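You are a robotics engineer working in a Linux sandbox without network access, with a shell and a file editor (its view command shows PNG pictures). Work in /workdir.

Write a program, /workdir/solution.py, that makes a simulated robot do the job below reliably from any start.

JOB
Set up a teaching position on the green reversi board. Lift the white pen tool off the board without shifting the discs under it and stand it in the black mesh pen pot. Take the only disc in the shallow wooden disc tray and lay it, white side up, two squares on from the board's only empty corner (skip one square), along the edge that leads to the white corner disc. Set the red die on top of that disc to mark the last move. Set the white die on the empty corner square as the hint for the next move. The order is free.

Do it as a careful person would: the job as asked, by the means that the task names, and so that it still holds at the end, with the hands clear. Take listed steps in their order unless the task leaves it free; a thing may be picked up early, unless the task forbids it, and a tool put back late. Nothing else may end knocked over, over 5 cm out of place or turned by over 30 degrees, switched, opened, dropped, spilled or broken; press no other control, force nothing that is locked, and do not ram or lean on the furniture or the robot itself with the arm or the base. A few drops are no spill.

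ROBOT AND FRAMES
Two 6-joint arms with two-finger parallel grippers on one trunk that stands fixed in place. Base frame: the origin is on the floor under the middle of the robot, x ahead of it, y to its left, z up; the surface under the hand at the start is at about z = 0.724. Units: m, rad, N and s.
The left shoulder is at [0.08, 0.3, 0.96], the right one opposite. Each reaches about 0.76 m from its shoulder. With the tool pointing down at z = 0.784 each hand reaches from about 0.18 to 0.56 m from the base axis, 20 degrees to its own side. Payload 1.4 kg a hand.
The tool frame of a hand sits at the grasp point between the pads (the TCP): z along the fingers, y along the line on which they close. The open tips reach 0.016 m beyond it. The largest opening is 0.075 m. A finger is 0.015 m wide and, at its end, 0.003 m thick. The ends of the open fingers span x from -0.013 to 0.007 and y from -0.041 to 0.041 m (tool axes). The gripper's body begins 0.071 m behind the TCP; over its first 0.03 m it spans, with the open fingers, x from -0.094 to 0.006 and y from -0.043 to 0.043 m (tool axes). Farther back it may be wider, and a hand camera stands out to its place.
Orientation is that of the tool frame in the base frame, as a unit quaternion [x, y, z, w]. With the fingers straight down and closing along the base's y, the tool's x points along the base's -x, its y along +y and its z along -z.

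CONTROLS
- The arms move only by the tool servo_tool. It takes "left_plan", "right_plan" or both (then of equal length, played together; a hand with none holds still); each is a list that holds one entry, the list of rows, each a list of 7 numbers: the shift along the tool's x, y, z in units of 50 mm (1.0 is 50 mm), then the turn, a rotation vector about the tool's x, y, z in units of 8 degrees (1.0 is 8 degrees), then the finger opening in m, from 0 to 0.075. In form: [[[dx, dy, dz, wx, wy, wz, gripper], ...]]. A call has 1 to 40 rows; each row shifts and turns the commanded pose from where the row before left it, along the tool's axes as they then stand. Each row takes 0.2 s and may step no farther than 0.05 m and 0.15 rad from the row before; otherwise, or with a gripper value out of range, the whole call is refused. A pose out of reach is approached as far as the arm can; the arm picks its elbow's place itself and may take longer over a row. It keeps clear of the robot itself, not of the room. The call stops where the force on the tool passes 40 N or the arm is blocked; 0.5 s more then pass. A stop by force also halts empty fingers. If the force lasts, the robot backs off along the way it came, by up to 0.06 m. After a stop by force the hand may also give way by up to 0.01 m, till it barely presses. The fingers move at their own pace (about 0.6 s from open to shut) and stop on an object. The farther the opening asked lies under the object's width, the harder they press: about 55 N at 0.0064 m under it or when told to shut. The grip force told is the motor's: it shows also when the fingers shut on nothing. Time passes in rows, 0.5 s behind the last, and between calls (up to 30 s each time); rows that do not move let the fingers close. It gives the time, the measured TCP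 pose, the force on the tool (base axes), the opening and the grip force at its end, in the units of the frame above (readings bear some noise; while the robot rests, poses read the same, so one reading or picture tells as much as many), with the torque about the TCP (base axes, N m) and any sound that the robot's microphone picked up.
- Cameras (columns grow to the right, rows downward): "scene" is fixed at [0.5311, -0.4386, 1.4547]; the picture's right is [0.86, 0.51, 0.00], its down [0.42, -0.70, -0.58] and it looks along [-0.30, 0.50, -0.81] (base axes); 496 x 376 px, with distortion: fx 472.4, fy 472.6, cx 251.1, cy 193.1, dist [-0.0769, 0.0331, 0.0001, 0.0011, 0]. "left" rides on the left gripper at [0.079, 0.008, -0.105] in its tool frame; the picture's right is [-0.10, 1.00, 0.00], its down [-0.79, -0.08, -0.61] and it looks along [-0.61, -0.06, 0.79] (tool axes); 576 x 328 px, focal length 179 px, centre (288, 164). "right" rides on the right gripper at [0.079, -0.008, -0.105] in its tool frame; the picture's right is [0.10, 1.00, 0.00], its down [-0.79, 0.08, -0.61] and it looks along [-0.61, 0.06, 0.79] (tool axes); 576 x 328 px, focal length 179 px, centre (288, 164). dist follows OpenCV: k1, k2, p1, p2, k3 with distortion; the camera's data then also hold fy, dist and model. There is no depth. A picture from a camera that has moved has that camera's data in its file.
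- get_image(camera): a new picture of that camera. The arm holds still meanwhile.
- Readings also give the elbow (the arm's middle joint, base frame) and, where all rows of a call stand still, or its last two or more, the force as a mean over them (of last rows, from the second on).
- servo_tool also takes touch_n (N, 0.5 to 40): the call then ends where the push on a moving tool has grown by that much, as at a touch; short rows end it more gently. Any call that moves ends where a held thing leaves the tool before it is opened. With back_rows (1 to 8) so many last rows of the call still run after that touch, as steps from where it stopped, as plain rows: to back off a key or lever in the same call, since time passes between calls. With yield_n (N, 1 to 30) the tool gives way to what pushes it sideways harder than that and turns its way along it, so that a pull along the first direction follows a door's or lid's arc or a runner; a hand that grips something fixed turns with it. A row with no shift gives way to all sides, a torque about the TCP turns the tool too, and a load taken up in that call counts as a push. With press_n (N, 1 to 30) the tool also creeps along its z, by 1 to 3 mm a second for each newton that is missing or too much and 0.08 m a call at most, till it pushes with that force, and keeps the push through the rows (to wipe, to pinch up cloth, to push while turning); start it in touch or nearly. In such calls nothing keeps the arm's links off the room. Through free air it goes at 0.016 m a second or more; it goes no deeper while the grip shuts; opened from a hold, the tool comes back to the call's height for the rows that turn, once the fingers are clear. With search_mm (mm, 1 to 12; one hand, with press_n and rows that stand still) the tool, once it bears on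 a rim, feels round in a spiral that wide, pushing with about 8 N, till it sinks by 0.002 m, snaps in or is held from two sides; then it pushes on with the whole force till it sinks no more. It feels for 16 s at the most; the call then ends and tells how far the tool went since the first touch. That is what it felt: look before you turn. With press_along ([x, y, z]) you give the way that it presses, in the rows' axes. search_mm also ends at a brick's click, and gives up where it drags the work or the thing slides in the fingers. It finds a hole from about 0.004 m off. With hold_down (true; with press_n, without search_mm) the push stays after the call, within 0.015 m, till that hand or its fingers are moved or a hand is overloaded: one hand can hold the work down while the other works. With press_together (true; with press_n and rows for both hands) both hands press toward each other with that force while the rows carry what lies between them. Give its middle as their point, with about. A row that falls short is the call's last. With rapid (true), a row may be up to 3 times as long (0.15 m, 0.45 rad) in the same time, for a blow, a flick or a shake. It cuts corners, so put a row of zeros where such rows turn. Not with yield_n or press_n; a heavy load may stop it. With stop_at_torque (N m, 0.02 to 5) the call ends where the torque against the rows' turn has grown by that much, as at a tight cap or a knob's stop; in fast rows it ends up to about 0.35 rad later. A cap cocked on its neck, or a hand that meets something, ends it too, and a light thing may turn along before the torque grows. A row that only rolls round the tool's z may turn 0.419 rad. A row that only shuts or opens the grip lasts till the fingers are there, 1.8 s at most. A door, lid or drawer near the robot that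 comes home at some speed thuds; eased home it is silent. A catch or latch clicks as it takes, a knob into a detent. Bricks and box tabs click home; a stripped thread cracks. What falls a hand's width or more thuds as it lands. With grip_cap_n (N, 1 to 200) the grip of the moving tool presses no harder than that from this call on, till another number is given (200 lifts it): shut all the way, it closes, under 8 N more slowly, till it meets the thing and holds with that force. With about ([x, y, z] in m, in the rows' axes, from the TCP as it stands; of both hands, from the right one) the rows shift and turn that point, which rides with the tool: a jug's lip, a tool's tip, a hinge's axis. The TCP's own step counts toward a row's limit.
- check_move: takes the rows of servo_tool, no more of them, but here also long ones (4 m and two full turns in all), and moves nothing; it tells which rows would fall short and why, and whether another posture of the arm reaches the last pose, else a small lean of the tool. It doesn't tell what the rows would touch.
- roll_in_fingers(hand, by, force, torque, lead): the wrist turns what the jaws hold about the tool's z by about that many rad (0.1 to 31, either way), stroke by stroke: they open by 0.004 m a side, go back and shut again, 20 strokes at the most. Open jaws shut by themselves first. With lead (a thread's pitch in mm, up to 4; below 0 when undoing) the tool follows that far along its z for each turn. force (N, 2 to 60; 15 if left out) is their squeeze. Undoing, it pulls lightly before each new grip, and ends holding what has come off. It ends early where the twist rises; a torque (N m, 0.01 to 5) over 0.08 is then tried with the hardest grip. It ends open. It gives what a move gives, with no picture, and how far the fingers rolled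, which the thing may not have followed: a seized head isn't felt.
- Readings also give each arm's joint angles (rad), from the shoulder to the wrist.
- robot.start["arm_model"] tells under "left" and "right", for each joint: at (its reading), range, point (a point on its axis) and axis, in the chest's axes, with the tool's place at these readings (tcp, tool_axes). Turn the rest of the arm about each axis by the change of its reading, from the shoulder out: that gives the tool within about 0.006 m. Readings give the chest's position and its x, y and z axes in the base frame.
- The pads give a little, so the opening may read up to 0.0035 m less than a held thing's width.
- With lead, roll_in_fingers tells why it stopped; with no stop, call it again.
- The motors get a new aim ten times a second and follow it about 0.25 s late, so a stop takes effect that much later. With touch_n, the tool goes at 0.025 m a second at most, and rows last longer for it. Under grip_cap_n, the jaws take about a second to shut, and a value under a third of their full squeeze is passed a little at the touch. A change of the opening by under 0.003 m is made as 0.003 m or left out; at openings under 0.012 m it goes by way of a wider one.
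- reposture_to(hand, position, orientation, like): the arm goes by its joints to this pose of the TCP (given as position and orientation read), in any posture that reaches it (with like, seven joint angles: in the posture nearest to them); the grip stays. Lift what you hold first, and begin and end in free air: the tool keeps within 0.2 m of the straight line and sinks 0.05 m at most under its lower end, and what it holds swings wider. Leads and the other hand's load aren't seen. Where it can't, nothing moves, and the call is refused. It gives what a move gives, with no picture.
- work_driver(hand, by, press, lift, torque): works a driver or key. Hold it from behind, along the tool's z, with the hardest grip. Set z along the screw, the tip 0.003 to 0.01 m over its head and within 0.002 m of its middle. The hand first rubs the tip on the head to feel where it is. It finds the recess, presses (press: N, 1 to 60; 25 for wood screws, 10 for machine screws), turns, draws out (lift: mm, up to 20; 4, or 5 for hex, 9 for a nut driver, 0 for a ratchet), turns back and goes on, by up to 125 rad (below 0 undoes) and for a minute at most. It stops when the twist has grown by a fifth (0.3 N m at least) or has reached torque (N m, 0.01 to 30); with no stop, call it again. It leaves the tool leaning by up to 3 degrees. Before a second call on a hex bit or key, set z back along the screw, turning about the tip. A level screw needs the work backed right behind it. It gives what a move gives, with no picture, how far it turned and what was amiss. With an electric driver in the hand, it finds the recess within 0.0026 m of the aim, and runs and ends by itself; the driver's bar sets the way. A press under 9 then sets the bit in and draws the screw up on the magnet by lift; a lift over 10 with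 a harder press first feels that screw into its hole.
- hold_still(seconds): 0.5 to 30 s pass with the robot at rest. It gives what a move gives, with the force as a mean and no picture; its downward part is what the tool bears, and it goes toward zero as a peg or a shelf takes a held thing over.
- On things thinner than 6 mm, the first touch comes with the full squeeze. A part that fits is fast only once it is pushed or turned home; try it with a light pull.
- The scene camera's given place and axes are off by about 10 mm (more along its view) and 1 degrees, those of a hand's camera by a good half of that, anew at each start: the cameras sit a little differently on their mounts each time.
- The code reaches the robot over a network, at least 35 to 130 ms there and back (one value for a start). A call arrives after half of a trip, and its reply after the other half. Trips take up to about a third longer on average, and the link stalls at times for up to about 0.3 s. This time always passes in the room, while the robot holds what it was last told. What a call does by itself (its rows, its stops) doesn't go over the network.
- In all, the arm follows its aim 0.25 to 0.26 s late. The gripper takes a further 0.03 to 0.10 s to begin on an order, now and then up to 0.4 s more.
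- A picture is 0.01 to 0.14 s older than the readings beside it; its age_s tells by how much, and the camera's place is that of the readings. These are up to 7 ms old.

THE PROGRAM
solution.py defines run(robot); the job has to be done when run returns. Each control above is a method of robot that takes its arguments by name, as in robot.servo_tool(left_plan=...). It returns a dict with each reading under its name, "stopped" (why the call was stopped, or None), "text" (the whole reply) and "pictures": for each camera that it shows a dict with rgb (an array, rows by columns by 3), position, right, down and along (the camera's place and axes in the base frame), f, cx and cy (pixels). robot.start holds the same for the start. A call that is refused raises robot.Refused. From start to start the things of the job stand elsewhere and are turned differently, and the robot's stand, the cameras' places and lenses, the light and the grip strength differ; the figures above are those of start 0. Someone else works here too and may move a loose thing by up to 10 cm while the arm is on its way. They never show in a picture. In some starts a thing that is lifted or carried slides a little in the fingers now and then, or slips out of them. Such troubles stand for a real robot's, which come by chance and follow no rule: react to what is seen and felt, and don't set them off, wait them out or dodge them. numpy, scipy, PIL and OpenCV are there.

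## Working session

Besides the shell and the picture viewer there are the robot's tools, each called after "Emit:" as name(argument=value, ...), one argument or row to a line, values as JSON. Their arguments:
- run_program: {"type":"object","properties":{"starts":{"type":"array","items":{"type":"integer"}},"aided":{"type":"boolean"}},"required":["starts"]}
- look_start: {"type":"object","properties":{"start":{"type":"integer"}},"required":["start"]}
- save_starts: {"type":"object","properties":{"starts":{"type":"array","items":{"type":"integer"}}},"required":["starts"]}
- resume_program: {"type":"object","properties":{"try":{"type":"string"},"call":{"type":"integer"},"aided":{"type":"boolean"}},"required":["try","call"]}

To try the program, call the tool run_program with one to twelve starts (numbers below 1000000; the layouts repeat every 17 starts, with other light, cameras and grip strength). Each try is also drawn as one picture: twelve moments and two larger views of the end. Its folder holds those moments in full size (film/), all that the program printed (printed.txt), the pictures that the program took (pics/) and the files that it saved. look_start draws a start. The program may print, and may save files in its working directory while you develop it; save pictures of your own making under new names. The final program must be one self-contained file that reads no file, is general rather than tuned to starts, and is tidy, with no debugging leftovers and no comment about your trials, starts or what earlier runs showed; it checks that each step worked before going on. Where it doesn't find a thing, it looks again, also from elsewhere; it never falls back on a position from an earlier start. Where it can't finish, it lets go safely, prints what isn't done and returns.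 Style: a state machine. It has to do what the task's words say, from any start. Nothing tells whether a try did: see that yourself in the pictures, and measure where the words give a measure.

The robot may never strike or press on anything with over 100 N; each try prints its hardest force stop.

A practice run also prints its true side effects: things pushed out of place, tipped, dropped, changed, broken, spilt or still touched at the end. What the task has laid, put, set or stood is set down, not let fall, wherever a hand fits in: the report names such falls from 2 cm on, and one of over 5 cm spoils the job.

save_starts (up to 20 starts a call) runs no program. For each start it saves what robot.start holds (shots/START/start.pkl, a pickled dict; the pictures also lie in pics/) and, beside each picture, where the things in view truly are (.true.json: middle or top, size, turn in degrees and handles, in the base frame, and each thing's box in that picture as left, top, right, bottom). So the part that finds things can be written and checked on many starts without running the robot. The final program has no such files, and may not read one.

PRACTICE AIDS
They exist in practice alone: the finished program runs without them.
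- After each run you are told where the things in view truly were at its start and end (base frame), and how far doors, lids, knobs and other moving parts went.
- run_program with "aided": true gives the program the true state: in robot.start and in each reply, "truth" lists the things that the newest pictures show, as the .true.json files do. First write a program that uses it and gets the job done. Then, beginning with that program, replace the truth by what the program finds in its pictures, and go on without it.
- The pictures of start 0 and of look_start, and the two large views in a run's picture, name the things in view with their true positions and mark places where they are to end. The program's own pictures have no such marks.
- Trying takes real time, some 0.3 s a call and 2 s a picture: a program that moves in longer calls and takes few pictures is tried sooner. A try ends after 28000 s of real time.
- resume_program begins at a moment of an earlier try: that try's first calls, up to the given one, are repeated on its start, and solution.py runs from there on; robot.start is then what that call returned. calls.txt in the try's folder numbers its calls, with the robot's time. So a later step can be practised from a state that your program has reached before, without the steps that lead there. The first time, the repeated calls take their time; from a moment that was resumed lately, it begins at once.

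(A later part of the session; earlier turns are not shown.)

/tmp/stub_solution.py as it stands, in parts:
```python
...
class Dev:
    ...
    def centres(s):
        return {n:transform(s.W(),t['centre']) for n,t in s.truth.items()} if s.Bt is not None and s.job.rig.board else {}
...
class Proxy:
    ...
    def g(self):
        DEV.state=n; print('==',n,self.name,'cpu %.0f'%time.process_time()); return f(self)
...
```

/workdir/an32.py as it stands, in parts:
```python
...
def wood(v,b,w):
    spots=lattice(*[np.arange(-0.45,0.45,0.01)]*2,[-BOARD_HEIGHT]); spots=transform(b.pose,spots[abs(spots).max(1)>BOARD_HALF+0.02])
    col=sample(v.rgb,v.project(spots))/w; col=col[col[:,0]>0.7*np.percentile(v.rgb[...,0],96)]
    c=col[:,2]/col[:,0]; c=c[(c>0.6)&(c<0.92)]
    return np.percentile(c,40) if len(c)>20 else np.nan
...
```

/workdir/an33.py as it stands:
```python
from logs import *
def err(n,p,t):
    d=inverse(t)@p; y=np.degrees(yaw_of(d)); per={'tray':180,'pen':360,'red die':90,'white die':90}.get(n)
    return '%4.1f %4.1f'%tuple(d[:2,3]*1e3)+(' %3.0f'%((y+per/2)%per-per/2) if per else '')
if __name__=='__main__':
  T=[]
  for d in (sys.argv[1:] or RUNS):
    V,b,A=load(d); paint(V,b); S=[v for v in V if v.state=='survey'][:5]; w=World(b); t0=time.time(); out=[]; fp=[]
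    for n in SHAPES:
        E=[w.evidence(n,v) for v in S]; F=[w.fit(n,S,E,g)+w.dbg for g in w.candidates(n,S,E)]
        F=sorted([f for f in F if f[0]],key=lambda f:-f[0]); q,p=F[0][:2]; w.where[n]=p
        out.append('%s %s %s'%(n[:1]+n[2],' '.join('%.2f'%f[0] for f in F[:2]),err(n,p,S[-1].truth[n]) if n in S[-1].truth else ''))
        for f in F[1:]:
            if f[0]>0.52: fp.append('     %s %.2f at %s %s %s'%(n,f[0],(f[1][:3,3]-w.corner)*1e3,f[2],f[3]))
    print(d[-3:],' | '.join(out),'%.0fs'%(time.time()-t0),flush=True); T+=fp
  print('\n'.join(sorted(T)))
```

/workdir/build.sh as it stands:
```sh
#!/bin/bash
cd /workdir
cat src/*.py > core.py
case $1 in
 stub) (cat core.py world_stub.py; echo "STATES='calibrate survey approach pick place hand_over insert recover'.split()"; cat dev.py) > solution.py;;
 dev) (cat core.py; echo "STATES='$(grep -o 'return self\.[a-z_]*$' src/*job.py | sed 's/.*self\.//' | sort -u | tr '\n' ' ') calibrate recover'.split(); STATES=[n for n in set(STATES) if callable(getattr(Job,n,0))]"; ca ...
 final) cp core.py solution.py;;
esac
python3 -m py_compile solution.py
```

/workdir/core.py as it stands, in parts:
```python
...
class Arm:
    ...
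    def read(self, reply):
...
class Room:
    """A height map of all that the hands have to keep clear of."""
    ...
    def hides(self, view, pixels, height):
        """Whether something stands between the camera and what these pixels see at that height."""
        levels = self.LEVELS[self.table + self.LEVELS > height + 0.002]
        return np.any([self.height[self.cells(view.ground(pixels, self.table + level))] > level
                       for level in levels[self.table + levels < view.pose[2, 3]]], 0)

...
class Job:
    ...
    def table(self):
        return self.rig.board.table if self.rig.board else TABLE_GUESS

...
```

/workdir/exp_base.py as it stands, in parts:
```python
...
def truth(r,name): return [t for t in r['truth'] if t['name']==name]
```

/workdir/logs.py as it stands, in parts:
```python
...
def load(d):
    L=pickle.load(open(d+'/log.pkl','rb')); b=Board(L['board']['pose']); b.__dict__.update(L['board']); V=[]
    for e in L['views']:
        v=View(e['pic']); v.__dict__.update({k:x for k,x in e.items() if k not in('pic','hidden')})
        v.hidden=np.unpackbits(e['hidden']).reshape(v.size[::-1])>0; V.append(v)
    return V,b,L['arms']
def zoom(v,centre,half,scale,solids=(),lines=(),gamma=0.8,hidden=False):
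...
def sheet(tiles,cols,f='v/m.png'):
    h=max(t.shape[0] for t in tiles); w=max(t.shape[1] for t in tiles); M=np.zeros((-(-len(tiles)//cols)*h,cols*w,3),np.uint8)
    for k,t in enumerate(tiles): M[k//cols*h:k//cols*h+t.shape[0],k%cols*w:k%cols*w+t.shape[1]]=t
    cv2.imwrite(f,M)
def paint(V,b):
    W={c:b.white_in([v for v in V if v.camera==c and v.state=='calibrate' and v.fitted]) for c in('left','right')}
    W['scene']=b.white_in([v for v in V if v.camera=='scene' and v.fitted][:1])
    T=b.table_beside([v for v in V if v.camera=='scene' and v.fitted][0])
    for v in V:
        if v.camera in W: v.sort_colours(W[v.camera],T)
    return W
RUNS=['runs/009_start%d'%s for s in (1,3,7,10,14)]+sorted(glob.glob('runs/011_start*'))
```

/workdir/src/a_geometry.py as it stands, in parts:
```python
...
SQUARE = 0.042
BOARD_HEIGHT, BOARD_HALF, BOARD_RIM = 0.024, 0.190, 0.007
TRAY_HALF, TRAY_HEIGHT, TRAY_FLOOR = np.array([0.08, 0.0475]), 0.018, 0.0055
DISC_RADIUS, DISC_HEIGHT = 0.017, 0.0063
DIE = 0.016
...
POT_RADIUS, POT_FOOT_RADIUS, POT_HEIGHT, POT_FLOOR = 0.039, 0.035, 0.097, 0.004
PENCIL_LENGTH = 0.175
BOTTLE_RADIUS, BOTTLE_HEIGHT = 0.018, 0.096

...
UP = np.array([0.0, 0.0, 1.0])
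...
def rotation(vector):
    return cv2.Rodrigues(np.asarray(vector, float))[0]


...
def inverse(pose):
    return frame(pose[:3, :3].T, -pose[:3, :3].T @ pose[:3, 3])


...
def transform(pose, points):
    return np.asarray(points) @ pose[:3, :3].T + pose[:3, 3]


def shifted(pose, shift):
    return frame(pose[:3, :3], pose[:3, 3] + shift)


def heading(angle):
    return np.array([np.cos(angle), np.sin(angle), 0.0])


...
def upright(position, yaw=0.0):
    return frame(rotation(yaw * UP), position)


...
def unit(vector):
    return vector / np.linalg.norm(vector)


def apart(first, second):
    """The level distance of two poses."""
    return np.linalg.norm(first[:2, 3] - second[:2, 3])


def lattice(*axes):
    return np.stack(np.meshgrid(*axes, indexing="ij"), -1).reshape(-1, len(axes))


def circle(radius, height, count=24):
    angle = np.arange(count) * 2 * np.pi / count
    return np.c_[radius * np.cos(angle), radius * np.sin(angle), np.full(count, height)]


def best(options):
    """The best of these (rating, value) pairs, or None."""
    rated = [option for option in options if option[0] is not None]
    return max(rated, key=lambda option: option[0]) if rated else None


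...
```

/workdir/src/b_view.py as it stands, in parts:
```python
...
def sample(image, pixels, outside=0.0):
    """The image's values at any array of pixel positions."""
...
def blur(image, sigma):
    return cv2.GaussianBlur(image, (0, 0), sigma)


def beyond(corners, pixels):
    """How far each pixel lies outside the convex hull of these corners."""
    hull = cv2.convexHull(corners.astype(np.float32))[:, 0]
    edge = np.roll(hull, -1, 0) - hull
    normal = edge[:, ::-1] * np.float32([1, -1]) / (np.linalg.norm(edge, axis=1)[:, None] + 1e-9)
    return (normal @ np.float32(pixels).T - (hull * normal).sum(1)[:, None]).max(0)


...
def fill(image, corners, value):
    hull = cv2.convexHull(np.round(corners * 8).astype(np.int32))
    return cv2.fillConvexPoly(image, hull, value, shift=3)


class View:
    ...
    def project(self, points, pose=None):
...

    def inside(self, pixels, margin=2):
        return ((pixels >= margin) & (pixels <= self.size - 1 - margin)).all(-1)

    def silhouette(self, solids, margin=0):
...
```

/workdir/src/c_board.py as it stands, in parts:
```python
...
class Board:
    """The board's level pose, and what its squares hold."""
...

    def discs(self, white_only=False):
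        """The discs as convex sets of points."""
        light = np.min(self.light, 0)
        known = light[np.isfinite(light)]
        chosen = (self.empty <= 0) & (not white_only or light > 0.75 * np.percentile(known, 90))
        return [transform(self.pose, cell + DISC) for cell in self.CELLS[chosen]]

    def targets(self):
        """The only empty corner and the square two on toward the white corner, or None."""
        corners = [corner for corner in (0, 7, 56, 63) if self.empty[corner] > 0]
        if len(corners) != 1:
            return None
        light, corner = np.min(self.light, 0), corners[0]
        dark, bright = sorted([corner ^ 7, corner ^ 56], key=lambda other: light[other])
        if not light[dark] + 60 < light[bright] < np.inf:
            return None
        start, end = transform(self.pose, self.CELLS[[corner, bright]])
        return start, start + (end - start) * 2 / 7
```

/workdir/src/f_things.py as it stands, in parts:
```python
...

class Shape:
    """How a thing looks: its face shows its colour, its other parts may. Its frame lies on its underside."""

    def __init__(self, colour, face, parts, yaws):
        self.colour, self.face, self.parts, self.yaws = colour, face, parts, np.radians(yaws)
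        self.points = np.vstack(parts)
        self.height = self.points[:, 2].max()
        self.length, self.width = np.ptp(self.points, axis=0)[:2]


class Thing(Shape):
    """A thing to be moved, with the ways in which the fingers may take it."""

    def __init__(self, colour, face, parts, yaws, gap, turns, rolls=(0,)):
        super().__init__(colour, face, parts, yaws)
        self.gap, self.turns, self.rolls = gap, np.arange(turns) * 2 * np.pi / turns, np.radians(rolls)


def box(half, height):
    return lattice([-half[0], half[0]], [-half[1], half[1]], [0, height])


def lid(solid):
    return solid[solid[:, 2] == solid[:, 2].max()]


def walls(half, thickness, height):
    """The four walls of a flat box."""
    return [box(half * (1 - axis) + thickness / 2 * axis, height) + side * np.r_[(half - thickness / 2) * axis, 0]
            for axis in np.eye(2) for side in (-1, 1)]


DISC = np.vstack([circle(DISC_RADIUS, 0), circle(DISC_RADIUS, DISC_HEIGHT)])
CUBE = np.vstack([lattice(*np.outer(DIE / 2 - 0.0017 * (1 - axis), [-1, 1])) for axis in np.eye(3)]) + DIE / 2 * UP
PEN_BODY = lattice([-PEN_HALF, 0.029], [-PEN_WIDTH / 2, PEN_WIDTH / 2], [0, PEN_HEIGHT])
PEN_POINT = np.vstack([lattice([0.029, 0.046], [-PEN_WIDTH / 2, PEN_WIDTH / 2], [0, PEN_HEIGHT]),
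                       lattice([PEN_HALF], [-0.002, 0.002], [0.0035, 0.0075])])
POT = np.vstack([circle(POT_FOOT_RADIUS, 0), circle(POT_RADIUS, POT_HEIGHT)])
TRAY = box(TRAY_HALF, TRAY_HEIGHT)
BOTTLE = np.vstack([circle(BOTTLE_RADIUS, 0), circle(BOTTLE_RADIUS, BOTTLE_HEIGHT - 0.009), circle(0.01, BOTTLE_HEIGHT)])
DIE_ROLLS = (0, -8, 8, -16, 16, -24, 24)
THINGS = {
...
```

View /workdir/v/m.png

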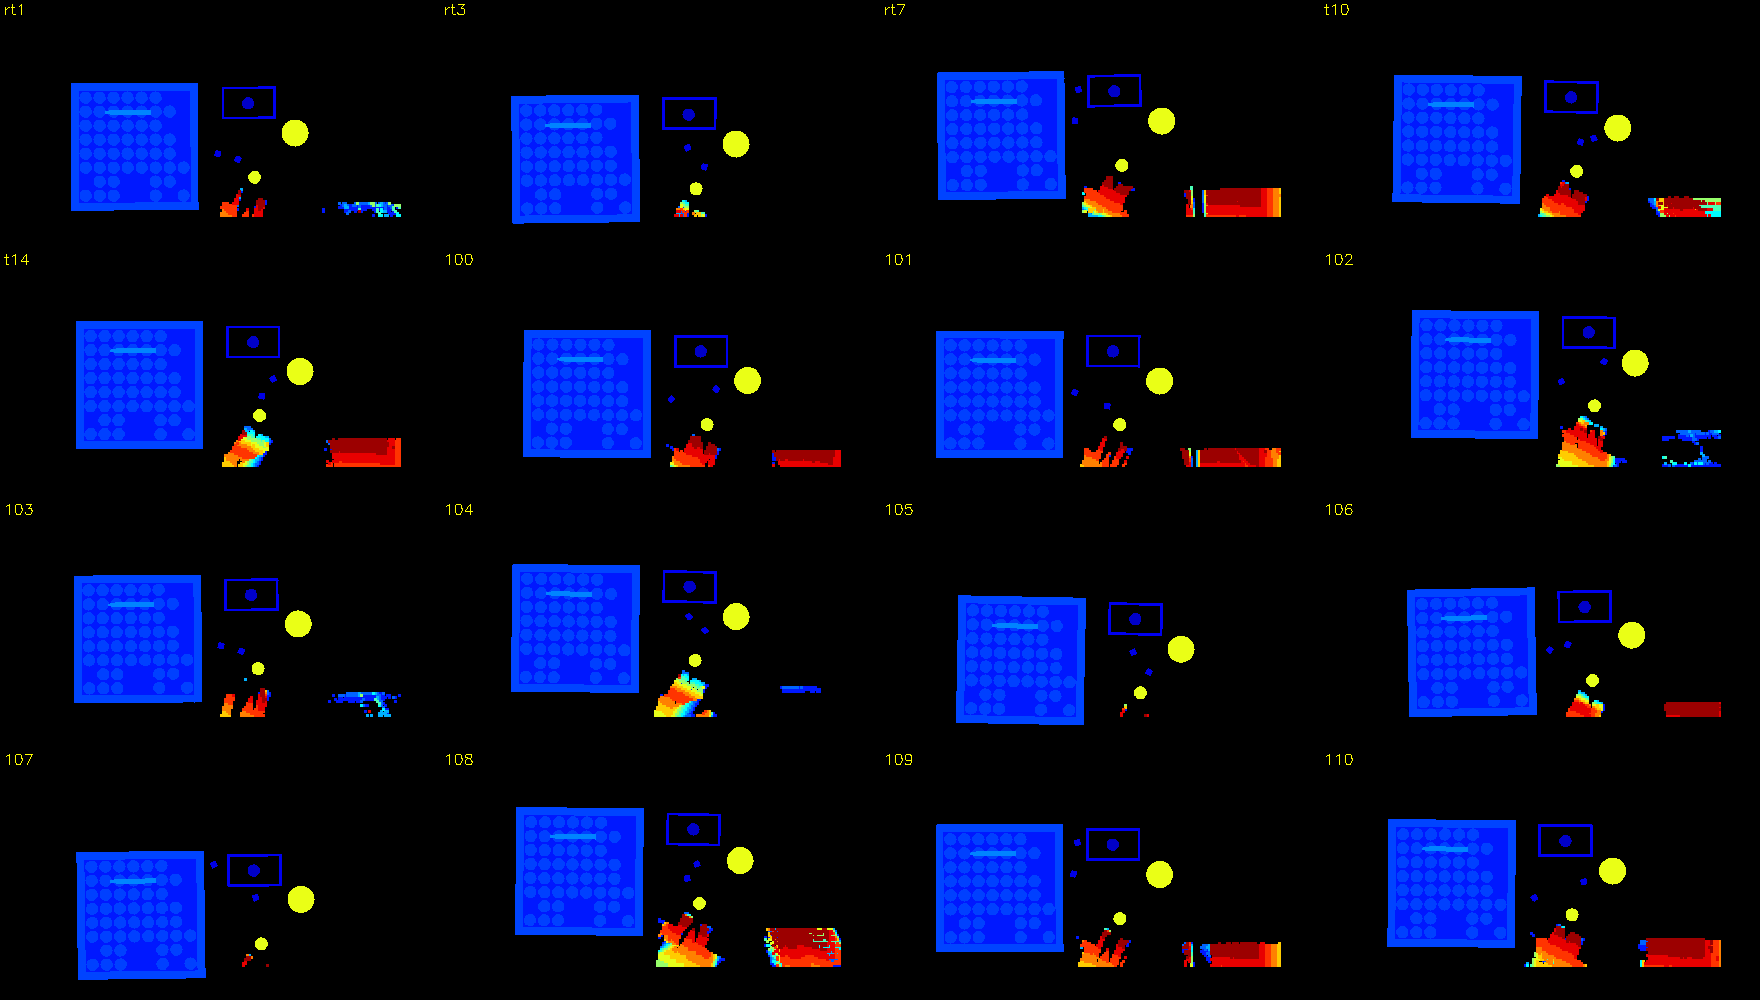

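```bash
cd /workdir && cat > an39.py <<'E'
from an33 import *
T=[]
for d in sys.argv[1:]:
    V,b,A=load(glob.glob('runs/0[01][19]_start'+d)[0]); paint(V,b)
    I=[v for v in V if v.state=='insert' and v.camera=='left']
    for v in I[:2]+V[-3:]:
        c=v.truth['pot'][:3,3]+0.07*UP; h=45 if v.camera=='scene' else 80 if v.state=='survey' else 100
        if v.state=='insert': c=c+0.04*UP
        T.append(zoom(v,c,h,90/h))
        keep=v.rgb; v.rgb=np.dstack([255*v.colours['white']]*3); T.append(zoom(v,c,h,90/h,gamma=1,hidden=True)); v.rgb=keep
sheet(T,10)
E
python3 an39.py 3 106 107 14 102 115
```

```text
(no output)
```

View /workdir/v/m.png

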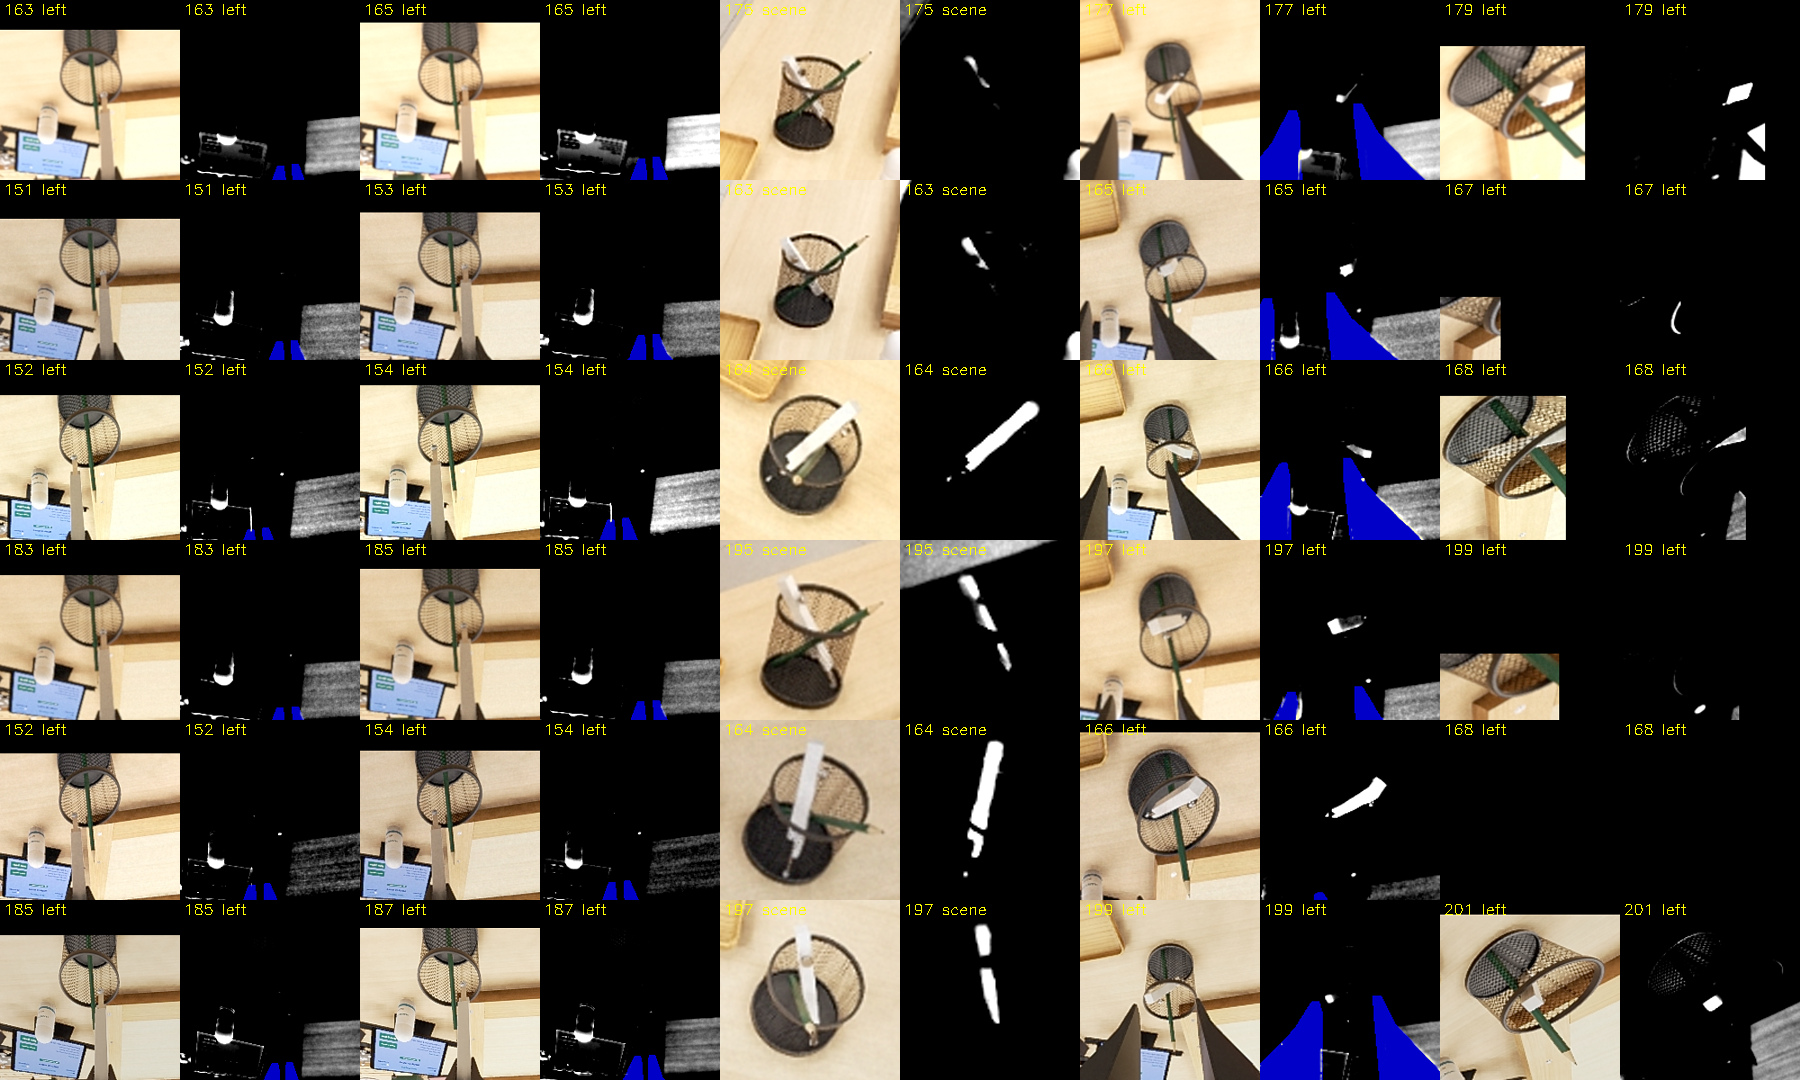

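```bash
cd /workdir && cat > src/g2_see.py <<'E'
# ---------------------------------------------------------------- seeing

class Sighting:
    """The pixels round a shape in one picture: where they show its colour and where they lack it."""

    def __init__(self, view, shape, pose, evidence, room):
        self.view, self.shape = view, shape
        middle = shape.face.mean(0) * [1, 1, 0]
        half = abs(shape.points - middle).max(0)[:2] + 0.014 + 0.1 * shape.width
        corners = view.project(transform(pose, middle + box(half, shape.height)))
        rows, columns = np.nonzero(fill(np.zeros(view.size[::-1], np.uint8), corners, 1))
        self.stride = int(np.sqrt(len(rows) / 2500)) + 1
        self.pixels = np.c_[columns, rows][(rows % self.stride == 0) & (columns % self.stride == 0)]
        free = ~room.hides(view, self.pixels, pose[2, 3] + shape.face[:, 2].max()) if len(self.pixels) else 0
        self.shows, self.lacks = (image[self.pixels[:, 1], self.pixels[:, 0]] * free for image in evidence)
        outline = cv2.convexHull(np.float32(view.project(transform(pose, shape.face))))
        self.area = cv2.contourArea(outline) / self.stride ** 2 + 8
        self.margin = 1.5 + min(0.4 * shape.width, 0.012) * view.scale(pose[:3, 3])

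    def outside(self, pose, solids):
        return np.min([beyond(self.view.project(transform(pose, solid)), self.pixels) for solid in solids], 0)

    def score(self, pose):
        face, parts = (np.clip(0.5 - self.outside(pose, solids) / (self.stride + 0.5), 0, 1)
                       for solids in ([self.shape.face], self.shape.parts))
        return (parts @ self.shows - face @ self.lacks) / self.area

    def verdict(self, pose):
        """The share of the face that is in sight, and by how much it has more of the colour than its surround."""
        gap, seen = self.outside(pose, self.shape.parts), self.shows + self.lacks
        face, ring = self.outside(pose, [self.shape.face]) < -0.5, (gap > 1.5) & (gap < self.margin)
        filled, spilt = (self.shows[zone].sum() / (seen[zone].sum() + 1) for zone in (face, ring))
        return seen[face].sum() / self.area, filled - spilt


def fit_shape(shape, sightings, guess, turns):
    """The pose in the plane of the guess that fits the pictures best, starting from each of these turns."""
    scale = np.array([0.005, 0.005, min(0.4, 0.012 / shape.length)])[:2 + (len(shape.yaws) > 1)]
    middle = upright(shape.face.mean(0))

    def moved(change, turn):
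        x, y, yaw = np.r_[change * scale, 0][:3]
        return guess @ middle @ upright([x, y, 0], yaw + turn) @ inverse(middle)

    def cost(change, turn):
        return 0.002 * change @ change - sum(sighting.score(moved(change, turn)) for sighting in sightings)

    def descend(turn):
        change = np.zeros(len(scale))
        for size in (1.0, -0.6):
            simplex = change + size * np.vstack([0 * scale, np.eye(len(scale))])
            change = minimize(cost, change, (turn,), "Nelder-Mead",
                              options={"initial_simplex": simplex, "xatol": 0.04, "fatol": 1, "maxfev": 150}).x
        return -cost(change, turn), moved(change, turn)

    return best(map(descend, turns))[1]


def stands_out(views, colour, points):
    """How much more of a colour these points show than their surround, as a mean over the pictures."""
    shows = seen = 0
    for view in views:
        shade, pixels = view.colours[colour], view.project(points)
        visible = sample(np.float32(~view.hidden), pixels)
        shows = shows + visible * sample(shade - blur(shade, 0.014 * view.scale(points.reshape(-1, 3)[0])), pixels)
        seen = seen + visible
    return shows / np.maximum(seen, 2)


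class World:
    """What lies where on the table."""

    STEP = 0.002
    PLANE = lattice(np.arange(0.15, 0.75, STEP), np.arange(-0.55, 0.6, STEP), [0]).reshape(300, -1, 3)

    def __init__(self, board):
        self.board, self.where, self.clutter = board, {}, []
        self.corner, self.square = board.targets()
        self.pencil = self.pen_end = np.zeros((0, 3))

    def target(self, name):
        if name == "red die":
            return self.where["disc"][:3, 3] + DISC_HEIGHT * UP
        return transform(self.board.pose, Board.CELLS[self.square if name == "disc" else self.corner])

    def in_place(self, name):
        if name == "pen":
            return len(self.pen_end) > 0
        if name not in self.where or name == "red die" and not self.in_place("disc"):
            return False
        return np.linalg.norm(self.where[name][:3, 3] - self.target(name)) < THINGS[name].tolerance

    def missing(self):
        return [name for name in ("pot", *THINGS) if name not in self.where and not self.in_place(name)]

    def solids(self, name):
        return [transform(self.where[name], part) for part in SHAPES[name].parts]

    def room(self, without):
        board = self.board
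        slab = [box([BOARD_HALF] * 2, 0)] + walls(np.full(2, BOARD_HALF), BOARD_HALF - 4.03 * SQUARE, BOARD_RIM)
        solids = [transform(board.pose, solid) for solid in slab] + board.discs() + self.clutter
        for name in self.where.keys() - {without}:
            parts = walls(TRAY_HALF, TRAY_WALL, TRAY_HEIGHT) if name == "tray" else SHAPES[name].parts
            solids += [transform(self.where[name], part) for part in parts]
        solids += [point + box([0.005] * 2, 0.005) for point in np.vstack([self.pencil, self.pen_end])
                   if without != "pot"]
        return Room(board.table, solids)

    def on_board(self, points):
        return abs(transform(inverse(self.board.pose), points)[..., :2]).max(-1) < BOARD_HALF

    def grounded(self, name, pose):
        """The pose, set down on what lies under it."""
        point, height = pose[:3, 3], self.board.table
        if self.on_board(point):
            discs = self.board.discs() + (self.solids("disc") if name != "disc" and "disc" in self.where else [])
            nearest = min(np.linalg.norm((disc.mean(0) - point)[:2]) for disc in discs)
            height = self.board.top + DISC_HEIGHT * (name == "pen" or nearest < DISC_RADIUS)
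        elif name in THINGS and "tray" in self.where:
            height += TRAY_FLOOR * (abs(transform(inverse(self.where["tray"]), point)[:2]) < TRAY_HALF).all()
        return shifted(pose, (height - point[2]) * UP)

    def evidence(self, name, view):
        """Where a picture shows a thing's colour, unless another thing accounts for that, and where it doesn't."""
        colour = SHAPES[name].colour
        alike = [solid for other in self.where if other != name and SHAPES[other].colour == colour
                 for solid in self.solids(other)]
        if colour == "white":
            alike += self.board.discs(white_only=name == "pen")
        elif colour == "black":
            alike.append(self.board.solid())
        shade = view.colours[colour]
        return shade * ~(view.hidden | view.silhouette(alike, 1)), (1 - shade) * ~view.hidden

    def candidates(self, name, views):
        """The poses at which a thing's face stands out most from its surround."""
        shape = SHAPES[name]
        level = self.board.table + 0.002 + shape.face[:, 2].mean() + BOARD_HEIGHT * self.on_board(self.PLANE)
        plane = self.PLANE + level[..., None] * UP
        shows, lacks = sum(sample(np.dstack(self.evidence(name, view)), view.project(plane))
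                           for view in views).transpose(2, 0, 1)
        shade, margin = (shows + 0.1) / (shows + lacks + 0.4), min(0.5 * shape.width, 0.014)
        span = int((shape.length * 0.7 + 2 * margin) / self.STEP)
        window, matches = lattice(*[np.arange(-span, span + 1) * self.STEP] * 2, [0]), []
        for yaw in shape.yaws:
            local = (window @ rotation(yaw * UP))[:, :2]
            face = beyond(shape.face[:, :2], local) < 0
            gap = np.min([beyond(part[:, :2], local) for part in shape.parts], 0)
            ring = (gap > 0.003) & (gap < 0.003 + margin)
            kernel = np.float32(face / face.sum() - ring / ring.sum()).reshape(2 * span + 1, -1)
            matches.append(cv2.filter2D(shade, -1, kernel))
        match, yaws = np.max(matches, 0).ravel(), shape.yaws[np.argmax(matches, 0)].ravel()
        points = plane.reshape(-1, 3)
        for _ in range(3):
            peak = match.argmax()
            yield upright(points[peak], yaws[peak])
            match[np.linalg.norm(points - points[peak], axis=1) < shape.length] = -1

    def fit(self, name, views, guess, turns=(0,), sights=0.4):
        """How convincing the best pose near a guess is if it should be in sight that often, and that pose."""
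        shape, room = SHAPES[name], self.room(name)
        sightings = [Sighting(view, shape, guess, self.evidence(name, view), room) for view in views]
        sightings = [sighting for sighting in sightings if (sighting.shows + sighting.lacks).sum() > 10]
        if not sightings:
            return 0, guess
        pose = fit_shape(shape, sightings, guess, turns)
        shares, contrasts = np.array([sighting.verdict(pose) for sighting in sightings]).T
        return shares @ contrasts / max(shares.sum(), sights), pose

    def locate(self, name, views):
        """Finds a thing near its last place, or else anywhere; it is forgotten if the pictures don't show it."""
        shape, quality, pose = SHAPES[name], 0, self.where.pop(name, None)
        if pose is not None:
            quality, pose = self.fit(name, views, self.grounded(name, pose), shape.twins, 0.6)
        if quality < shape.contrast:
            quality, pose = best(self.fit(name, views, self.grounded(name, guess), shape.twins, 1.4)
                                 for guess in self.candidates(name, views))
        if quality >= shape.contrast:
            self.where[name] = self.fit(name, views, self.grounded(name, pose))[1]

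    def look_closer(self, name, view):
        """A thing's pose by a picture from close by, or None if it isn't where it was."""
        quality, pose = self.fit(name, [view], self.where[name])
        if quality < 0.6 * SHAPES[name].contrast:
            return None
        self.where[name] = self.grounded(name, pose)
        return self.where[name]

    def find_pencil(self, views):
        bearings = np.radians(np.arange(0, 360, 6))
        rods = np.array([pencil_line(self.where["pot"], foot, top) for foot in bearings[::2] for top in bearings])
        quality, rod = best(zip(stands_out(views, "green", rods).mean(1), rods))
        self.pencil = rod[:len(rod) * (quality > 0.1)]

    def find_pen_end(self, views):
        """Looks for the pen's white end above the pot's rim."""
        spots = lattice(*[np.arange(-0.054, 0.055, 0.003)] * 2, np.arange(POT_HEIGHT + 0.015, 0.14, 0.003))
        spots = spots[np.linalg.norm(spots[:, :2], axis=1) < 0.054] + self.where["pot"][:3, 3]
        quality, spot = best(zip(stands_out(views, "white", spots), spots))
        self.dbg = quality
        self.pen_end = spot + circle(0.006, 0.004, 6 * (quality > 0.45))

    def carve(self, views):
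        """Finds what else stands on the table: columns through which the pictures show no wood."""
        levels, cells = np.arange(0, 0.15, 0.012), self.PLANE[::3, ::3] + self.board.table * UP
        known = [self.board.solid()] + [solid for name in self.where for solid in self.solids(name)]
        bare = covered = 0
        for view in views:
            pixels = view.project(cells[:, :, None] + levels[:, None] * UP)
            telling = ~(view.hidden | view.silhouette(known, 3))
            bare = bare + sample(view.colours["wood"] * telling, pixels)
            covered = covered + sample((1 - view.colours["wood"]) * telling, pixels)
        behind_table = np.cumsum((bare[..., 0] > 1.5) & (covered[..., 0] < 0.3), 0) > 8
        tops = np.cumprod(covered > 2 * bare + 1.2, 2).sum(2) * 0.012 * behind_table
        self.clutter = [cell + box([0.003] * 2, top) for cell, top in zip(cells[tops > 0.02], tops[tops > 0.02])]

    def recognise(self, views):
        self.clutter, self.pencil, self.pen_end = [], self.pencil[:0], self.pen_end[:0]
        for name in SHAPES:
            if name == "pen" and self.in_place(name):
                self.where.pop(name, None)
                continue
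            self.locate(name, views)
            if name == "pot" and name in self.where:
                self.find_pencil(views)
                self.find_pen_end(views)
        self.carve(views)


E
python3 - <<'E'
s=open('src/f_things.py').read()
old=s[s.index("class Shape"):s.index("def box")]
new='''class Shape:
    """How a thing looks: its face shows its colour, its other parts may. Its frame lies on its underside.

    It is searched at these yaws, is easily mistaken for itself turned by the twins, and counts as
    found from that contrast with its surround on.
    """

    def __init__(self, colour, face, parts, contrast, yaws=(0,), twins=(0,)):
        self.colour, self.face, self.parts, self.contrast = colour, face, parts, contrast
        self.yaws, self.twins, self.points = np.radians(yaws), np.radians(twins), np.vstack(parts)
        self.length, self.width, self.height = np.ptp(self.points, axis=0)


class Thing(Shape):
    """A thing to be moved. The fingertips keep a gap from its support and take it in so many turns and rolls."""

    def __init__(self, *looks, gap, turns, rolls=(0,), tolerance=0.0):
        super().__init__(*looks)
        self.gap, self.turns, self.rolls = gap, np.arange(turns) * 2 * np.pi / turns, np.radians(rolls)
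        self.tolerance = tolerance


'''
s=s.replace(old,new)
old=s[s.index("DIE_ROLLS ="):]
new='''DICE = {"gap": 0.0025, "turns": 4, "rolls": (0, -8, 8, -16, 16, -24, 24), "tolerance": 0.008}
THINGS = {
    "disc": Thing("white", lid(DISC), [DISC], 0.65, gap=0.0003, turns=18, tolerance=0.005),
    "red die": Thing("red", CUBE, [CUBE], 0.4, (0, 30, 60), (0, 35), **DICE),
    "white die": Thing("white", lid(box([0.007, 0.007], DIE)), [CUBE], 0.58, (0, 30, 60), (0, 35), **DICE),
    "pen": Thing("white", lid(PEN_BODY), [PEN_BODY, PEN_POINT], 0.7, range(0, 180, 6), (0, 180), gap=0.003, turns=2),
}
SHAPES = {
    "tray": Shape("amber", TRAY, [TRAY], 0.45, range(0, 180, 10)),
    "pot": Shape("black", circle(POT_FOOT_RADIUS, POT_FLOOR), [POT], 0.6),
    "bottle": Shape("white", circle(0.014, BOTTLE_HEIGHT - 0.003), [BOTTLE], 0.65),
    **{name: THINGS[name] for name in ("red die", "pen", "disc", "white die")},
}


def pencil_line(pot, foot, top):
    """Points along a pencil that leans from one bearing on the pot's floor over another on its rim."""
    foot = POT_FLOOR * UP + (POT_FOOT_RADIUS - 0.004) * heading(foot)
    rim = POT_HEIGHT * UP + (POT_RADIUS - 0.006) * heading(top)
    return pot[:3, 3] + foot + np.linspace(0, PENCIL_LENGTH, 24)[:, None] * unit(rim - foot)


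'''
s=s.replace(old,new); open('src/f_things.py','w').write(s)
s=open('src/a_geometry.py').read()
s=s.replace("TRAY_HALF, TRAY_HEIGHT, TRAY_FLOOR = np.array([0.08, 0.0475]), 0.018, 0.0055","TRAY_HALF, TRAY_HEIGHT, TRAY_FLOOR, TRAY_WALL = np.array([0.08, 0.0475]), 0.018, 0.0055, 0.005")
s=s.replace("BOTTLE_RADIUS, BOTTLE_HEIGHT = 0.018","BOTTLE_RADIUS, BOTTLE_HEIGHT = 0.019")
s=s.replace('''def circle(radius''','''def box(half, height):
    return lattice([-half[0], half[0]], [-half[1], half[1]], [0, height])


def circle(radius''')
s=s.replace("angle = np.arange(count) * 2 * np.pi / count","angle = np.linspace(0, 2 * np.pi, count, endpoint=False)")
open('src/a_geometry.py','w').write(s)
s=open('src/f_things.py').read()
s=s.replace('''def box(half, height):
    return lattice([-half[0], half[0]], [-half[1], half[1]], [0, height])


''',''); open('src/f_things.py','w').write(s)
s=open('src/b_view.py').read()
s=s.replace('''    def inside(self''','''    def scale(self, point):
        """Pixels to the metre at a point."""
        return self.focal[0] / np.linalg.norm(self.pose[:3, 3] - point)

    def inside(self'''); open('src/b_view.py','w').write(s)
s=open('src/c_board.py').read()
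s=s.replace('''        start, end = transform(self.pose, self.CELLS[[corner, bright]])
        return start, start + (end - start) * 2 / 7
''','''        return corner, corner + (bright - corner) * 2 // 7
''')
s=s.replace('''    def discs(self''','''    def solid(self):
        return transform(self.pose, box([BOARD_HALF] * 2, BOARD_HEIGHT + BOARD_RIM) - BOARD_HEIGHT * UP)

    def discs(self''')
open('src/c_board.py','w').write(s)
E
./build.sh final
cat > an40.py <<'E'
from an33 import *
def surveys(V):
    out=[]
    for v in V:
        if v.state=='survey':
            if v.camera=='scene': out.append([])
            out[-1].append(v)
    return out
if __name__=='__main__':
  for d in (sys.argv[1:] or RUNS):
    V,b,A=load(d); paint(V,b); w=World(b); t0=time.time(); out=[]
    for S in surveys(V):
        w.recognise(S); T=S[-1].truth
        bad=['%s %s'%(n,err(n,w.where[n],T[n])) for n in w.where if n in T and (apart(w.where[n],T[n])>0.0035+0.002*(n in('tray','pen')) or abs(w.where[n]-T[n])[2,3]>0.002)]
        out.append('%s%s end %.2f pc%d %s'%(''.join('+' if w.in_place(n) else '.' for n in THINGS),w.missing() or '',w.dbg,len(w.pencil)>0,bad or ''))
    print(d[-3:],' | '.join(out),'%.0fs'%(time.time()-t0),'place fit',''.join('%d'%v.fitted for v in V if v.state=='place'),flush=True)
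E
python3 an40.py
```

```text
rt1 .... end 0.24 pc1  | +... end 0.31 pc1  | ++.. end 0.31 pc1  | +++. end 0.32 pc1  | ++++ end 0.82 pc1  7s place fit 111111111
rt3 .... end 0.24 pc1  | +... end 0.37 pc1  | ++.. end 0.44 pc1  | +++. end 0.44 pc1  | ++++ end 0.82 pc1  7s place fit 011111101
rt7 .... end 0.43 pc1  | +... end 0.31 pc1  | ++.. end 0.31 pc1  | +++. end 0.31 pc1  | ++++ end 0.79 pc1  7s place fit 111111111
t10 .... end 0.24 pc1  | +... end 0.33 pc1  | ++.. end 0.44 pc1  | +++. end 0.39 pc1  | ++++ end 0.85 pc1  8s place fit 111111101
t14 .... end 0.30 pc1  | +..+ end 0.49 pc1  | ++.+ end 0.48 pc1  | ++++ end 0.49 pc1  | ++++ end 0.77 pc1  7s place fit 011110110
100 .... end 0.24 pc1 ['pot -1.0 -3.5'] | +..+ end 0.49 pc1  | ++.+ end 0.49 pc1  | ++++ end 0.49 pc1  | +++. end 0.36 pc1  | ++++ end 0.85 pc1  8s place fit 111111111
101 .... end 0.43 pc1  | +... end 0.31 pc1  | ++.+ end 0.47 pc1  | ++++ end 0.46 pc1  | ++++ end 0.75 pc1  7s place fit 111111110
102 .... end 0.24 pc1  | +..+ end 0.49 pc1  | ++.+ end 0.49 pc1  | ++++ end 0.49 pc1  | ++++ end 0.77 pc1 ['pot  1.9 -3.7'] 6s place fit 111111111
103 .... end 0.24 pc1  | +... end 0.36 pc1  | ++.. end 0.36 pc1  | +++. end 0.31 pc1  | ++++ end 0.77 pc1  7s place fit 111111110
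104 .... end 0.24 pc1  | +... end 0.31 pc1  | ++.. end 0.32 pc1  | +++. end 0.32 pc1  | ++++ end 0.76 pc1  7s place fit 111111111
105 .... end 0.25 pc1  | +... end 0.31 pc1  | ++.. end 0.31 pc1  | +++. end 0.37 pc1  | ++++ end 0.55 pc1  7s place fit 111111110
106 .... end 0.29 pc1  | +..+ end 0.46 pc1  | ++.. end 0.43 pc1  | ++++ end 0.50 pc1  | ++++ end 0.85 pc1  7s place fit 111111110
107 .... end 0.22 pc1  | +... end 0.31 pc1  | ++.. end 0.41 pc1  | ++++ end 0.47 pc1  | ++++ end 0.82 pc1  7s place fit 111111111
108 .... end 0.39 pc1  | +..+ end 0.49 pc1  | ++.+ end 0.48 pc1  | ++++ end 0.49 pc1  | ++++ end 0.76 pc1  7s place fit 111111111
109 .... end 0.32 pc1  | +... end 0.32 pc1  | ++.. end 0.32 pc1  | +++. end 0.31 pc1  | ++++ end 0.79 pc1  7s place fit 111111111
110 ...+ end 0.45 pc1  | ...+ end 0.54 pc1 ['pot -1.6  3.5'] | ...+ end 0.53 pc1 ['pot -1.9  3.3'] | ...+ end 0.54 pc1  5s place fit 
115 .... end 0.24 pc1  | +... end 0.20 pc1  | ++.. end 0.20 pc1  | +++. end 0.17 pc1  | +++. end 0.18 pc1 ['pen -25.5 -2.6 180'] | ++++ end 0.84 pc1  8s place fit 111111111
```

```bash
cd /workdir && python3 - <<'E'
s=open('src/g2_see.py').read()
old=s[s.index("def stands_out"):s.index("class World")]
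new='''def stands_out(views, colour, points):
    """How much more of a colour these points show than their surround, in all pictures but the most telling."""
    shows, seen = [], 0
    for view in views:
        shade, pixels = view.colours[colour], view.project(points)
        visible = sample(np.float32(~view.hidden), pixels)
        shows.append(visible * sample(shade - blur(shade, 0.014 * view.scale(points.reshape(-1, 3)[0])), pixels))
        seen = seen + visible
    return (np.sum(shows, 0) - np.max(shows, 0)) / np.maximum(seen - 1, 1.5)


'''
s=s.replace(old,new)
s=s.replace("quality, pose = self.fit(name, [view], self.where[name])","quality, pose = self.fit(name, [view], self.where[name], SHAPES[name].twins)")
s=s.replace("(quality > 0.45))","(quality > 0.33))")
open('src/g2_see.py','w').write(s)
E
./build.sh final; python3 an40.py | sed 's/pc1//g; s/place fit.*//'
cat > an41.py <<'E'
from an33 import *
V,b,A=load('runs/011_start115'); paint(V,b); w=World(b); T=[]
from an40 import surveys
S=surveys(V)[4]; P=[v for v in V if v.name=='pen' and v.state=='approach'][-1]
w.where={k:p for k,p in P.truth.items() if k in SHAPES}; w.where['pen']=w.where['pen']@upright([-0.025,-0.002,0],np.pi)
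for v in S+[P]:
    T.append(zoom(v,P.truth['pen'][:3,3],70,2.5,[(transform(P.truth['pen'],PEN_BODY),(0,255,0))]))
print(err('pen',w.look_closer('pen',P),P.truth['pen'])); sheet(T,4)
E
python3 an41.py
```

```text
rt1 .... end -0.00   | +... end 0.00   | ++.. end 0.00   | +++. end 0.00   | ++++ end 0.54   8s 
rt3 .... end 0.00   | +... end 0.00   | ++.. end 0.00   | +++. end 0.00   | ++++ end 0.76   8s 
rt7 .... end 0.26   | +... end 0.04   | ++.. end 0.10   | +++. end 0.06   | ++++ end 0.74   7s 
t10 .... end 0.06   | +... end 0.00   | ++.. end 0.00   | +++. end 0.00   | ++++ end 0.53   8s 
t14 .... end 0.17   | +... end 0.00   | ++.. end 0.00   | +++. end 0.00   | ++++ end 0.47   8s 
100 .... end 0.13  ['pot -1.0 -3.5'] | +... end 0.00   | ++.. end 0.00   | +++. end 0.00   | +++. end 0.00   | ++++ end 0.74   9s 
101 .... end 0.25   | +... end 0.01   | ++.. end 0.02   | +++. end 0.13   | ++++ end 0.70   8s 
102 .... end 0.01   | +... end 0.00   | ++.. end 0.00   | +++. end 0.00   | ++++ end 0.51  ['pot  1.9 -3.7'] 8s 
103 .... end 0.05   | +... end 0.00   | ++.. end 0.03   | +++. end 0.00   | ++++ end 0.50   8s 
104 .... end 0.03   | +... end 0.00   | ++.. end 0.00   | +++. end 0.00   | ++++ end 0.47   8s 
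105 .... end 0.09   | +... end 0.00   | ++.. end 0.00   | +++. end 0.00   | +++.['pen'] end 0.26   8s 
106 .... end 0.16   | +... end 0.10   | ++.. end 0.07   | +++. end 0.12   | ++++ end 0.55   7s 
107 .... end 0.01   | +... end 0.00 pc0  | ++.. end 0.03   | +++. end 0.02   | ++++ end 0.52 pc0  7s 
108 .... end 0.23   | +... end 0.00 pc0  | ++.. end 0.00 pc0  | +++. end 0.00 pc0  | ++++ end 0.50 pc0  7s 
109 .... end 0.20   | +... end 0.15   | ++.. end 0.02   | +++. end 0.02   | ++++ end 0.76   7s 
110 .... end 0.28   | ...+ end 0.34  ['pot -1.6  3.5'] | ...+ end 0.35  ['pot -1.9  3.3'] | ...+ end 0.35   5s 
115 .... end 0.09   | +... end 0.00   | ++.. end 0.00   | +++. end 0.00   | +++. end 0.00  ['pen -25.5 -2.6 180'] | ++++ end 0.79   8s 
-0.8 -4.1  -1
```

View /workdir/v/m.png

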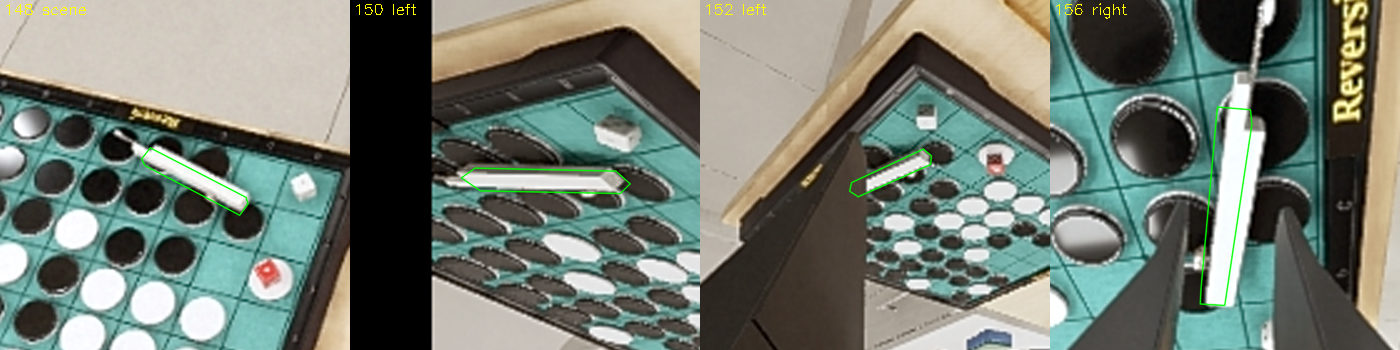

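```bash
cd /workdir && cat > an42.py <<'E'
from an33 import *
for d in RUNS:
    V,b,A=load(d); paint(V,b); w=World(b); out=[]
    for v in V:
        if v.state=='place' and v.name in('disc','red die'):
            n=v.name; w.where={k:p for k,p in v.truth.items() if k in SHAPES}; g=v.tools[v.arm][0]@v.in_hand
            q,p=w.fit(n,[v],g); c=v.centres[n]-[0,0,THINGS[n].height/2]
            out.append('%.2f %s>%s'%(q,(g[:3,3]-c)*1e3,(p[:2,3]-c[:2])*1e3))
    print(d[-3:],' '.join(out[1:3]),'||',' '.join(out[4:6]))
E
python3 an42.py
```

```text
rt1 0.99 [ 0.1  0.3 -0.4]>[ 0.5 -0.7] 0.97 [ 0.3  0.3 -0.1]>[ 0.9 -1.2] || 0.67 [-0.1 -0.2  2.4]>[-0.3  0.8] 0.70 [ 0.3 -0.4  2.6]>[-0.1  0.3]
rt3 0.17 [-0.   0.2 -1.4]>[ 6.9 -1.1] 0.94 [ 0.4 -0.5 -0.2]>[ 0.9 -2.2] || 0.79 [-1.3  1.5  2.7]>[-3.9  3.7] 0.73 [-1.4  2.1  3.2]>[-3.7  1.4]
rt7 0.99 [-0.4  0.2 -1.3]>[ 0.1 -1.6] 0.99 [ 0.3  0.3 -0.4]>[ 1.  -2.5] || 0.58 [ 1.1 -0.8 -2. ]>[ 1.9 -5.3] 0.59 [ 0.3 -1.1 -2. ]>[ 0.8 -5.8]
t10 0.99 [ 0.3  0.  -0.5]>[ 0.5 -0.9] 0.98 [ 0.2  0.1 -0.3]>[ 0.3 -1.3] || 0.79 [-0.4  1.  -1.3]>[-0.5 -1.1] 0.79 [-0.5  0.2 -1.2]>[ 1.5 -0.5]
t14 0.27 [0.8 0.  1.7]>[ 2.3 -0.7] 0.92 [0.  0.7 0.4]>[ 0.1 -0.8] || 0.69 [-1.1  1.7 -1.3]>[ 2.2 -5.4] 0.61 [-0.2  2.6 -1.2]>[ 3.2 -5.1]
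100 0.99 [0.1 0.1 0.1]>[-0.  -1.1] 0.99 [ 0.4  0.3 -0. ]>[ 0.5 -0.7] || 0.68 [-0.1  0.4 -1.8]>[5.5 0.5] 0.70 [-0.8  0.9 -1.2]>[4.4 1.4]
101 0.96 [ 0.2 -0.2 -0.8]>[ 0.6 -0.4] 0.96 [-0.3 -0.1 -0.9]>[-0.   1.5] || 0.70 [-0.3  0.1  1.9]>[-0.4  0.9] 0.72 [0.1 0.1 1. ]>[-0.5  0.7]
102 0.90 [-0.  -0.5 -0.2]>[-0.8  0. ] 0.91 [-0.2 -0.6  0. ]>[-0.4 -0.5] || 0.78 [ 1. -0. -1.]>[2.3 1.6] 0.74 [ 0.7 -0.6 -1.1]>[2.8 0.4]
103 0.99 [ 0.5  0.2 -0.1]>[ 0.5 -1.7] 0.97 [0.6 0.3 0.1]>[ 0.7 -2.1] || 0.74 [-0.3  1.7 -0.7]>[ 1.  -4.2] 0.68 [-0.4  1.5 -1.4]>[ 0.7 -4.2]
104 0.97 [0.5 0.  0.4]>[-0.6 -2.5] 0.95 [-0.   0.2  0.4]>[-1.  0.] || 0.53 [ 0.2 -0.1 -0.5]>[ 7.7 -1. ] 0.47 [-0.   0.6 -1.1]>[7.1 0.9]
105 0.98 [ 0.4  0.  -0.7]>[0.2 0.1] 0.97 [ 0.1 -0.  -0.3]>[-0.3  2.4] || 0.80 [-0.8  0.8 -1.7]>[ 3.8 -2.7] 0.81 [-1.1  1.2 -1.5]>[ 2.7 -2. ]
106 0.99 [ 0.1  0.  -0.4]>[ 0.2 -0.4] 0.99 [ 0.2 -0.2  0.1]>[ 0.4 -0.6] || 0.69 [-0.   0.4 -1. ]>[2.1 0.6] 0.71 [-0.1 -0.2 -1. ]>[ 0.9 -1.1]
107 0.99 [ 0.1  0.4 -0.2]>[ 0.7 -0.3] 0.94 [0.2 1.2 0.4]>[1.1 0.6] || 0.68 [0.5 0.1 0.4]>[3.2 1.3] 0.63 [ 0.8  0.7 -0.4]>[ 0.1 -3.1]
108 0.99 [-0.1 -0.2  0.5]>[-0.4 -1.3] 0.98 [-0.4 -0.2  0.5]>[-0.4 -0.2] || 0.80 [-0.1  0.7 -0.8]>[-0.1 -0.8] 0.80 [ 0.6  0.  -0.6]>[ 0.7 -1.5]
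109 0.97 [-0.6 -1.3 -1.1]>[0.  0.5] 0.97 [-0.3 -2.  -0.3]>[-0.7  1.1] || 0.63 [-1.  -0.3 -0.3]>[ 3.6 -3.1] 0.62 [-0.9 -0.6 -0.7]>[ 3.4 -3.6]
110  || 
115 0.99 [0.2 1.  0.4]>[ 0.3 -1.8] 0.98 [0.  0.9 0.2]>[-0.   0.4] || 0.77 [-0.4 -0.3  1.6]>[0.7 1.5] 0.73 [0.1 0.3 2. ]>[-0.8  3.1]
```

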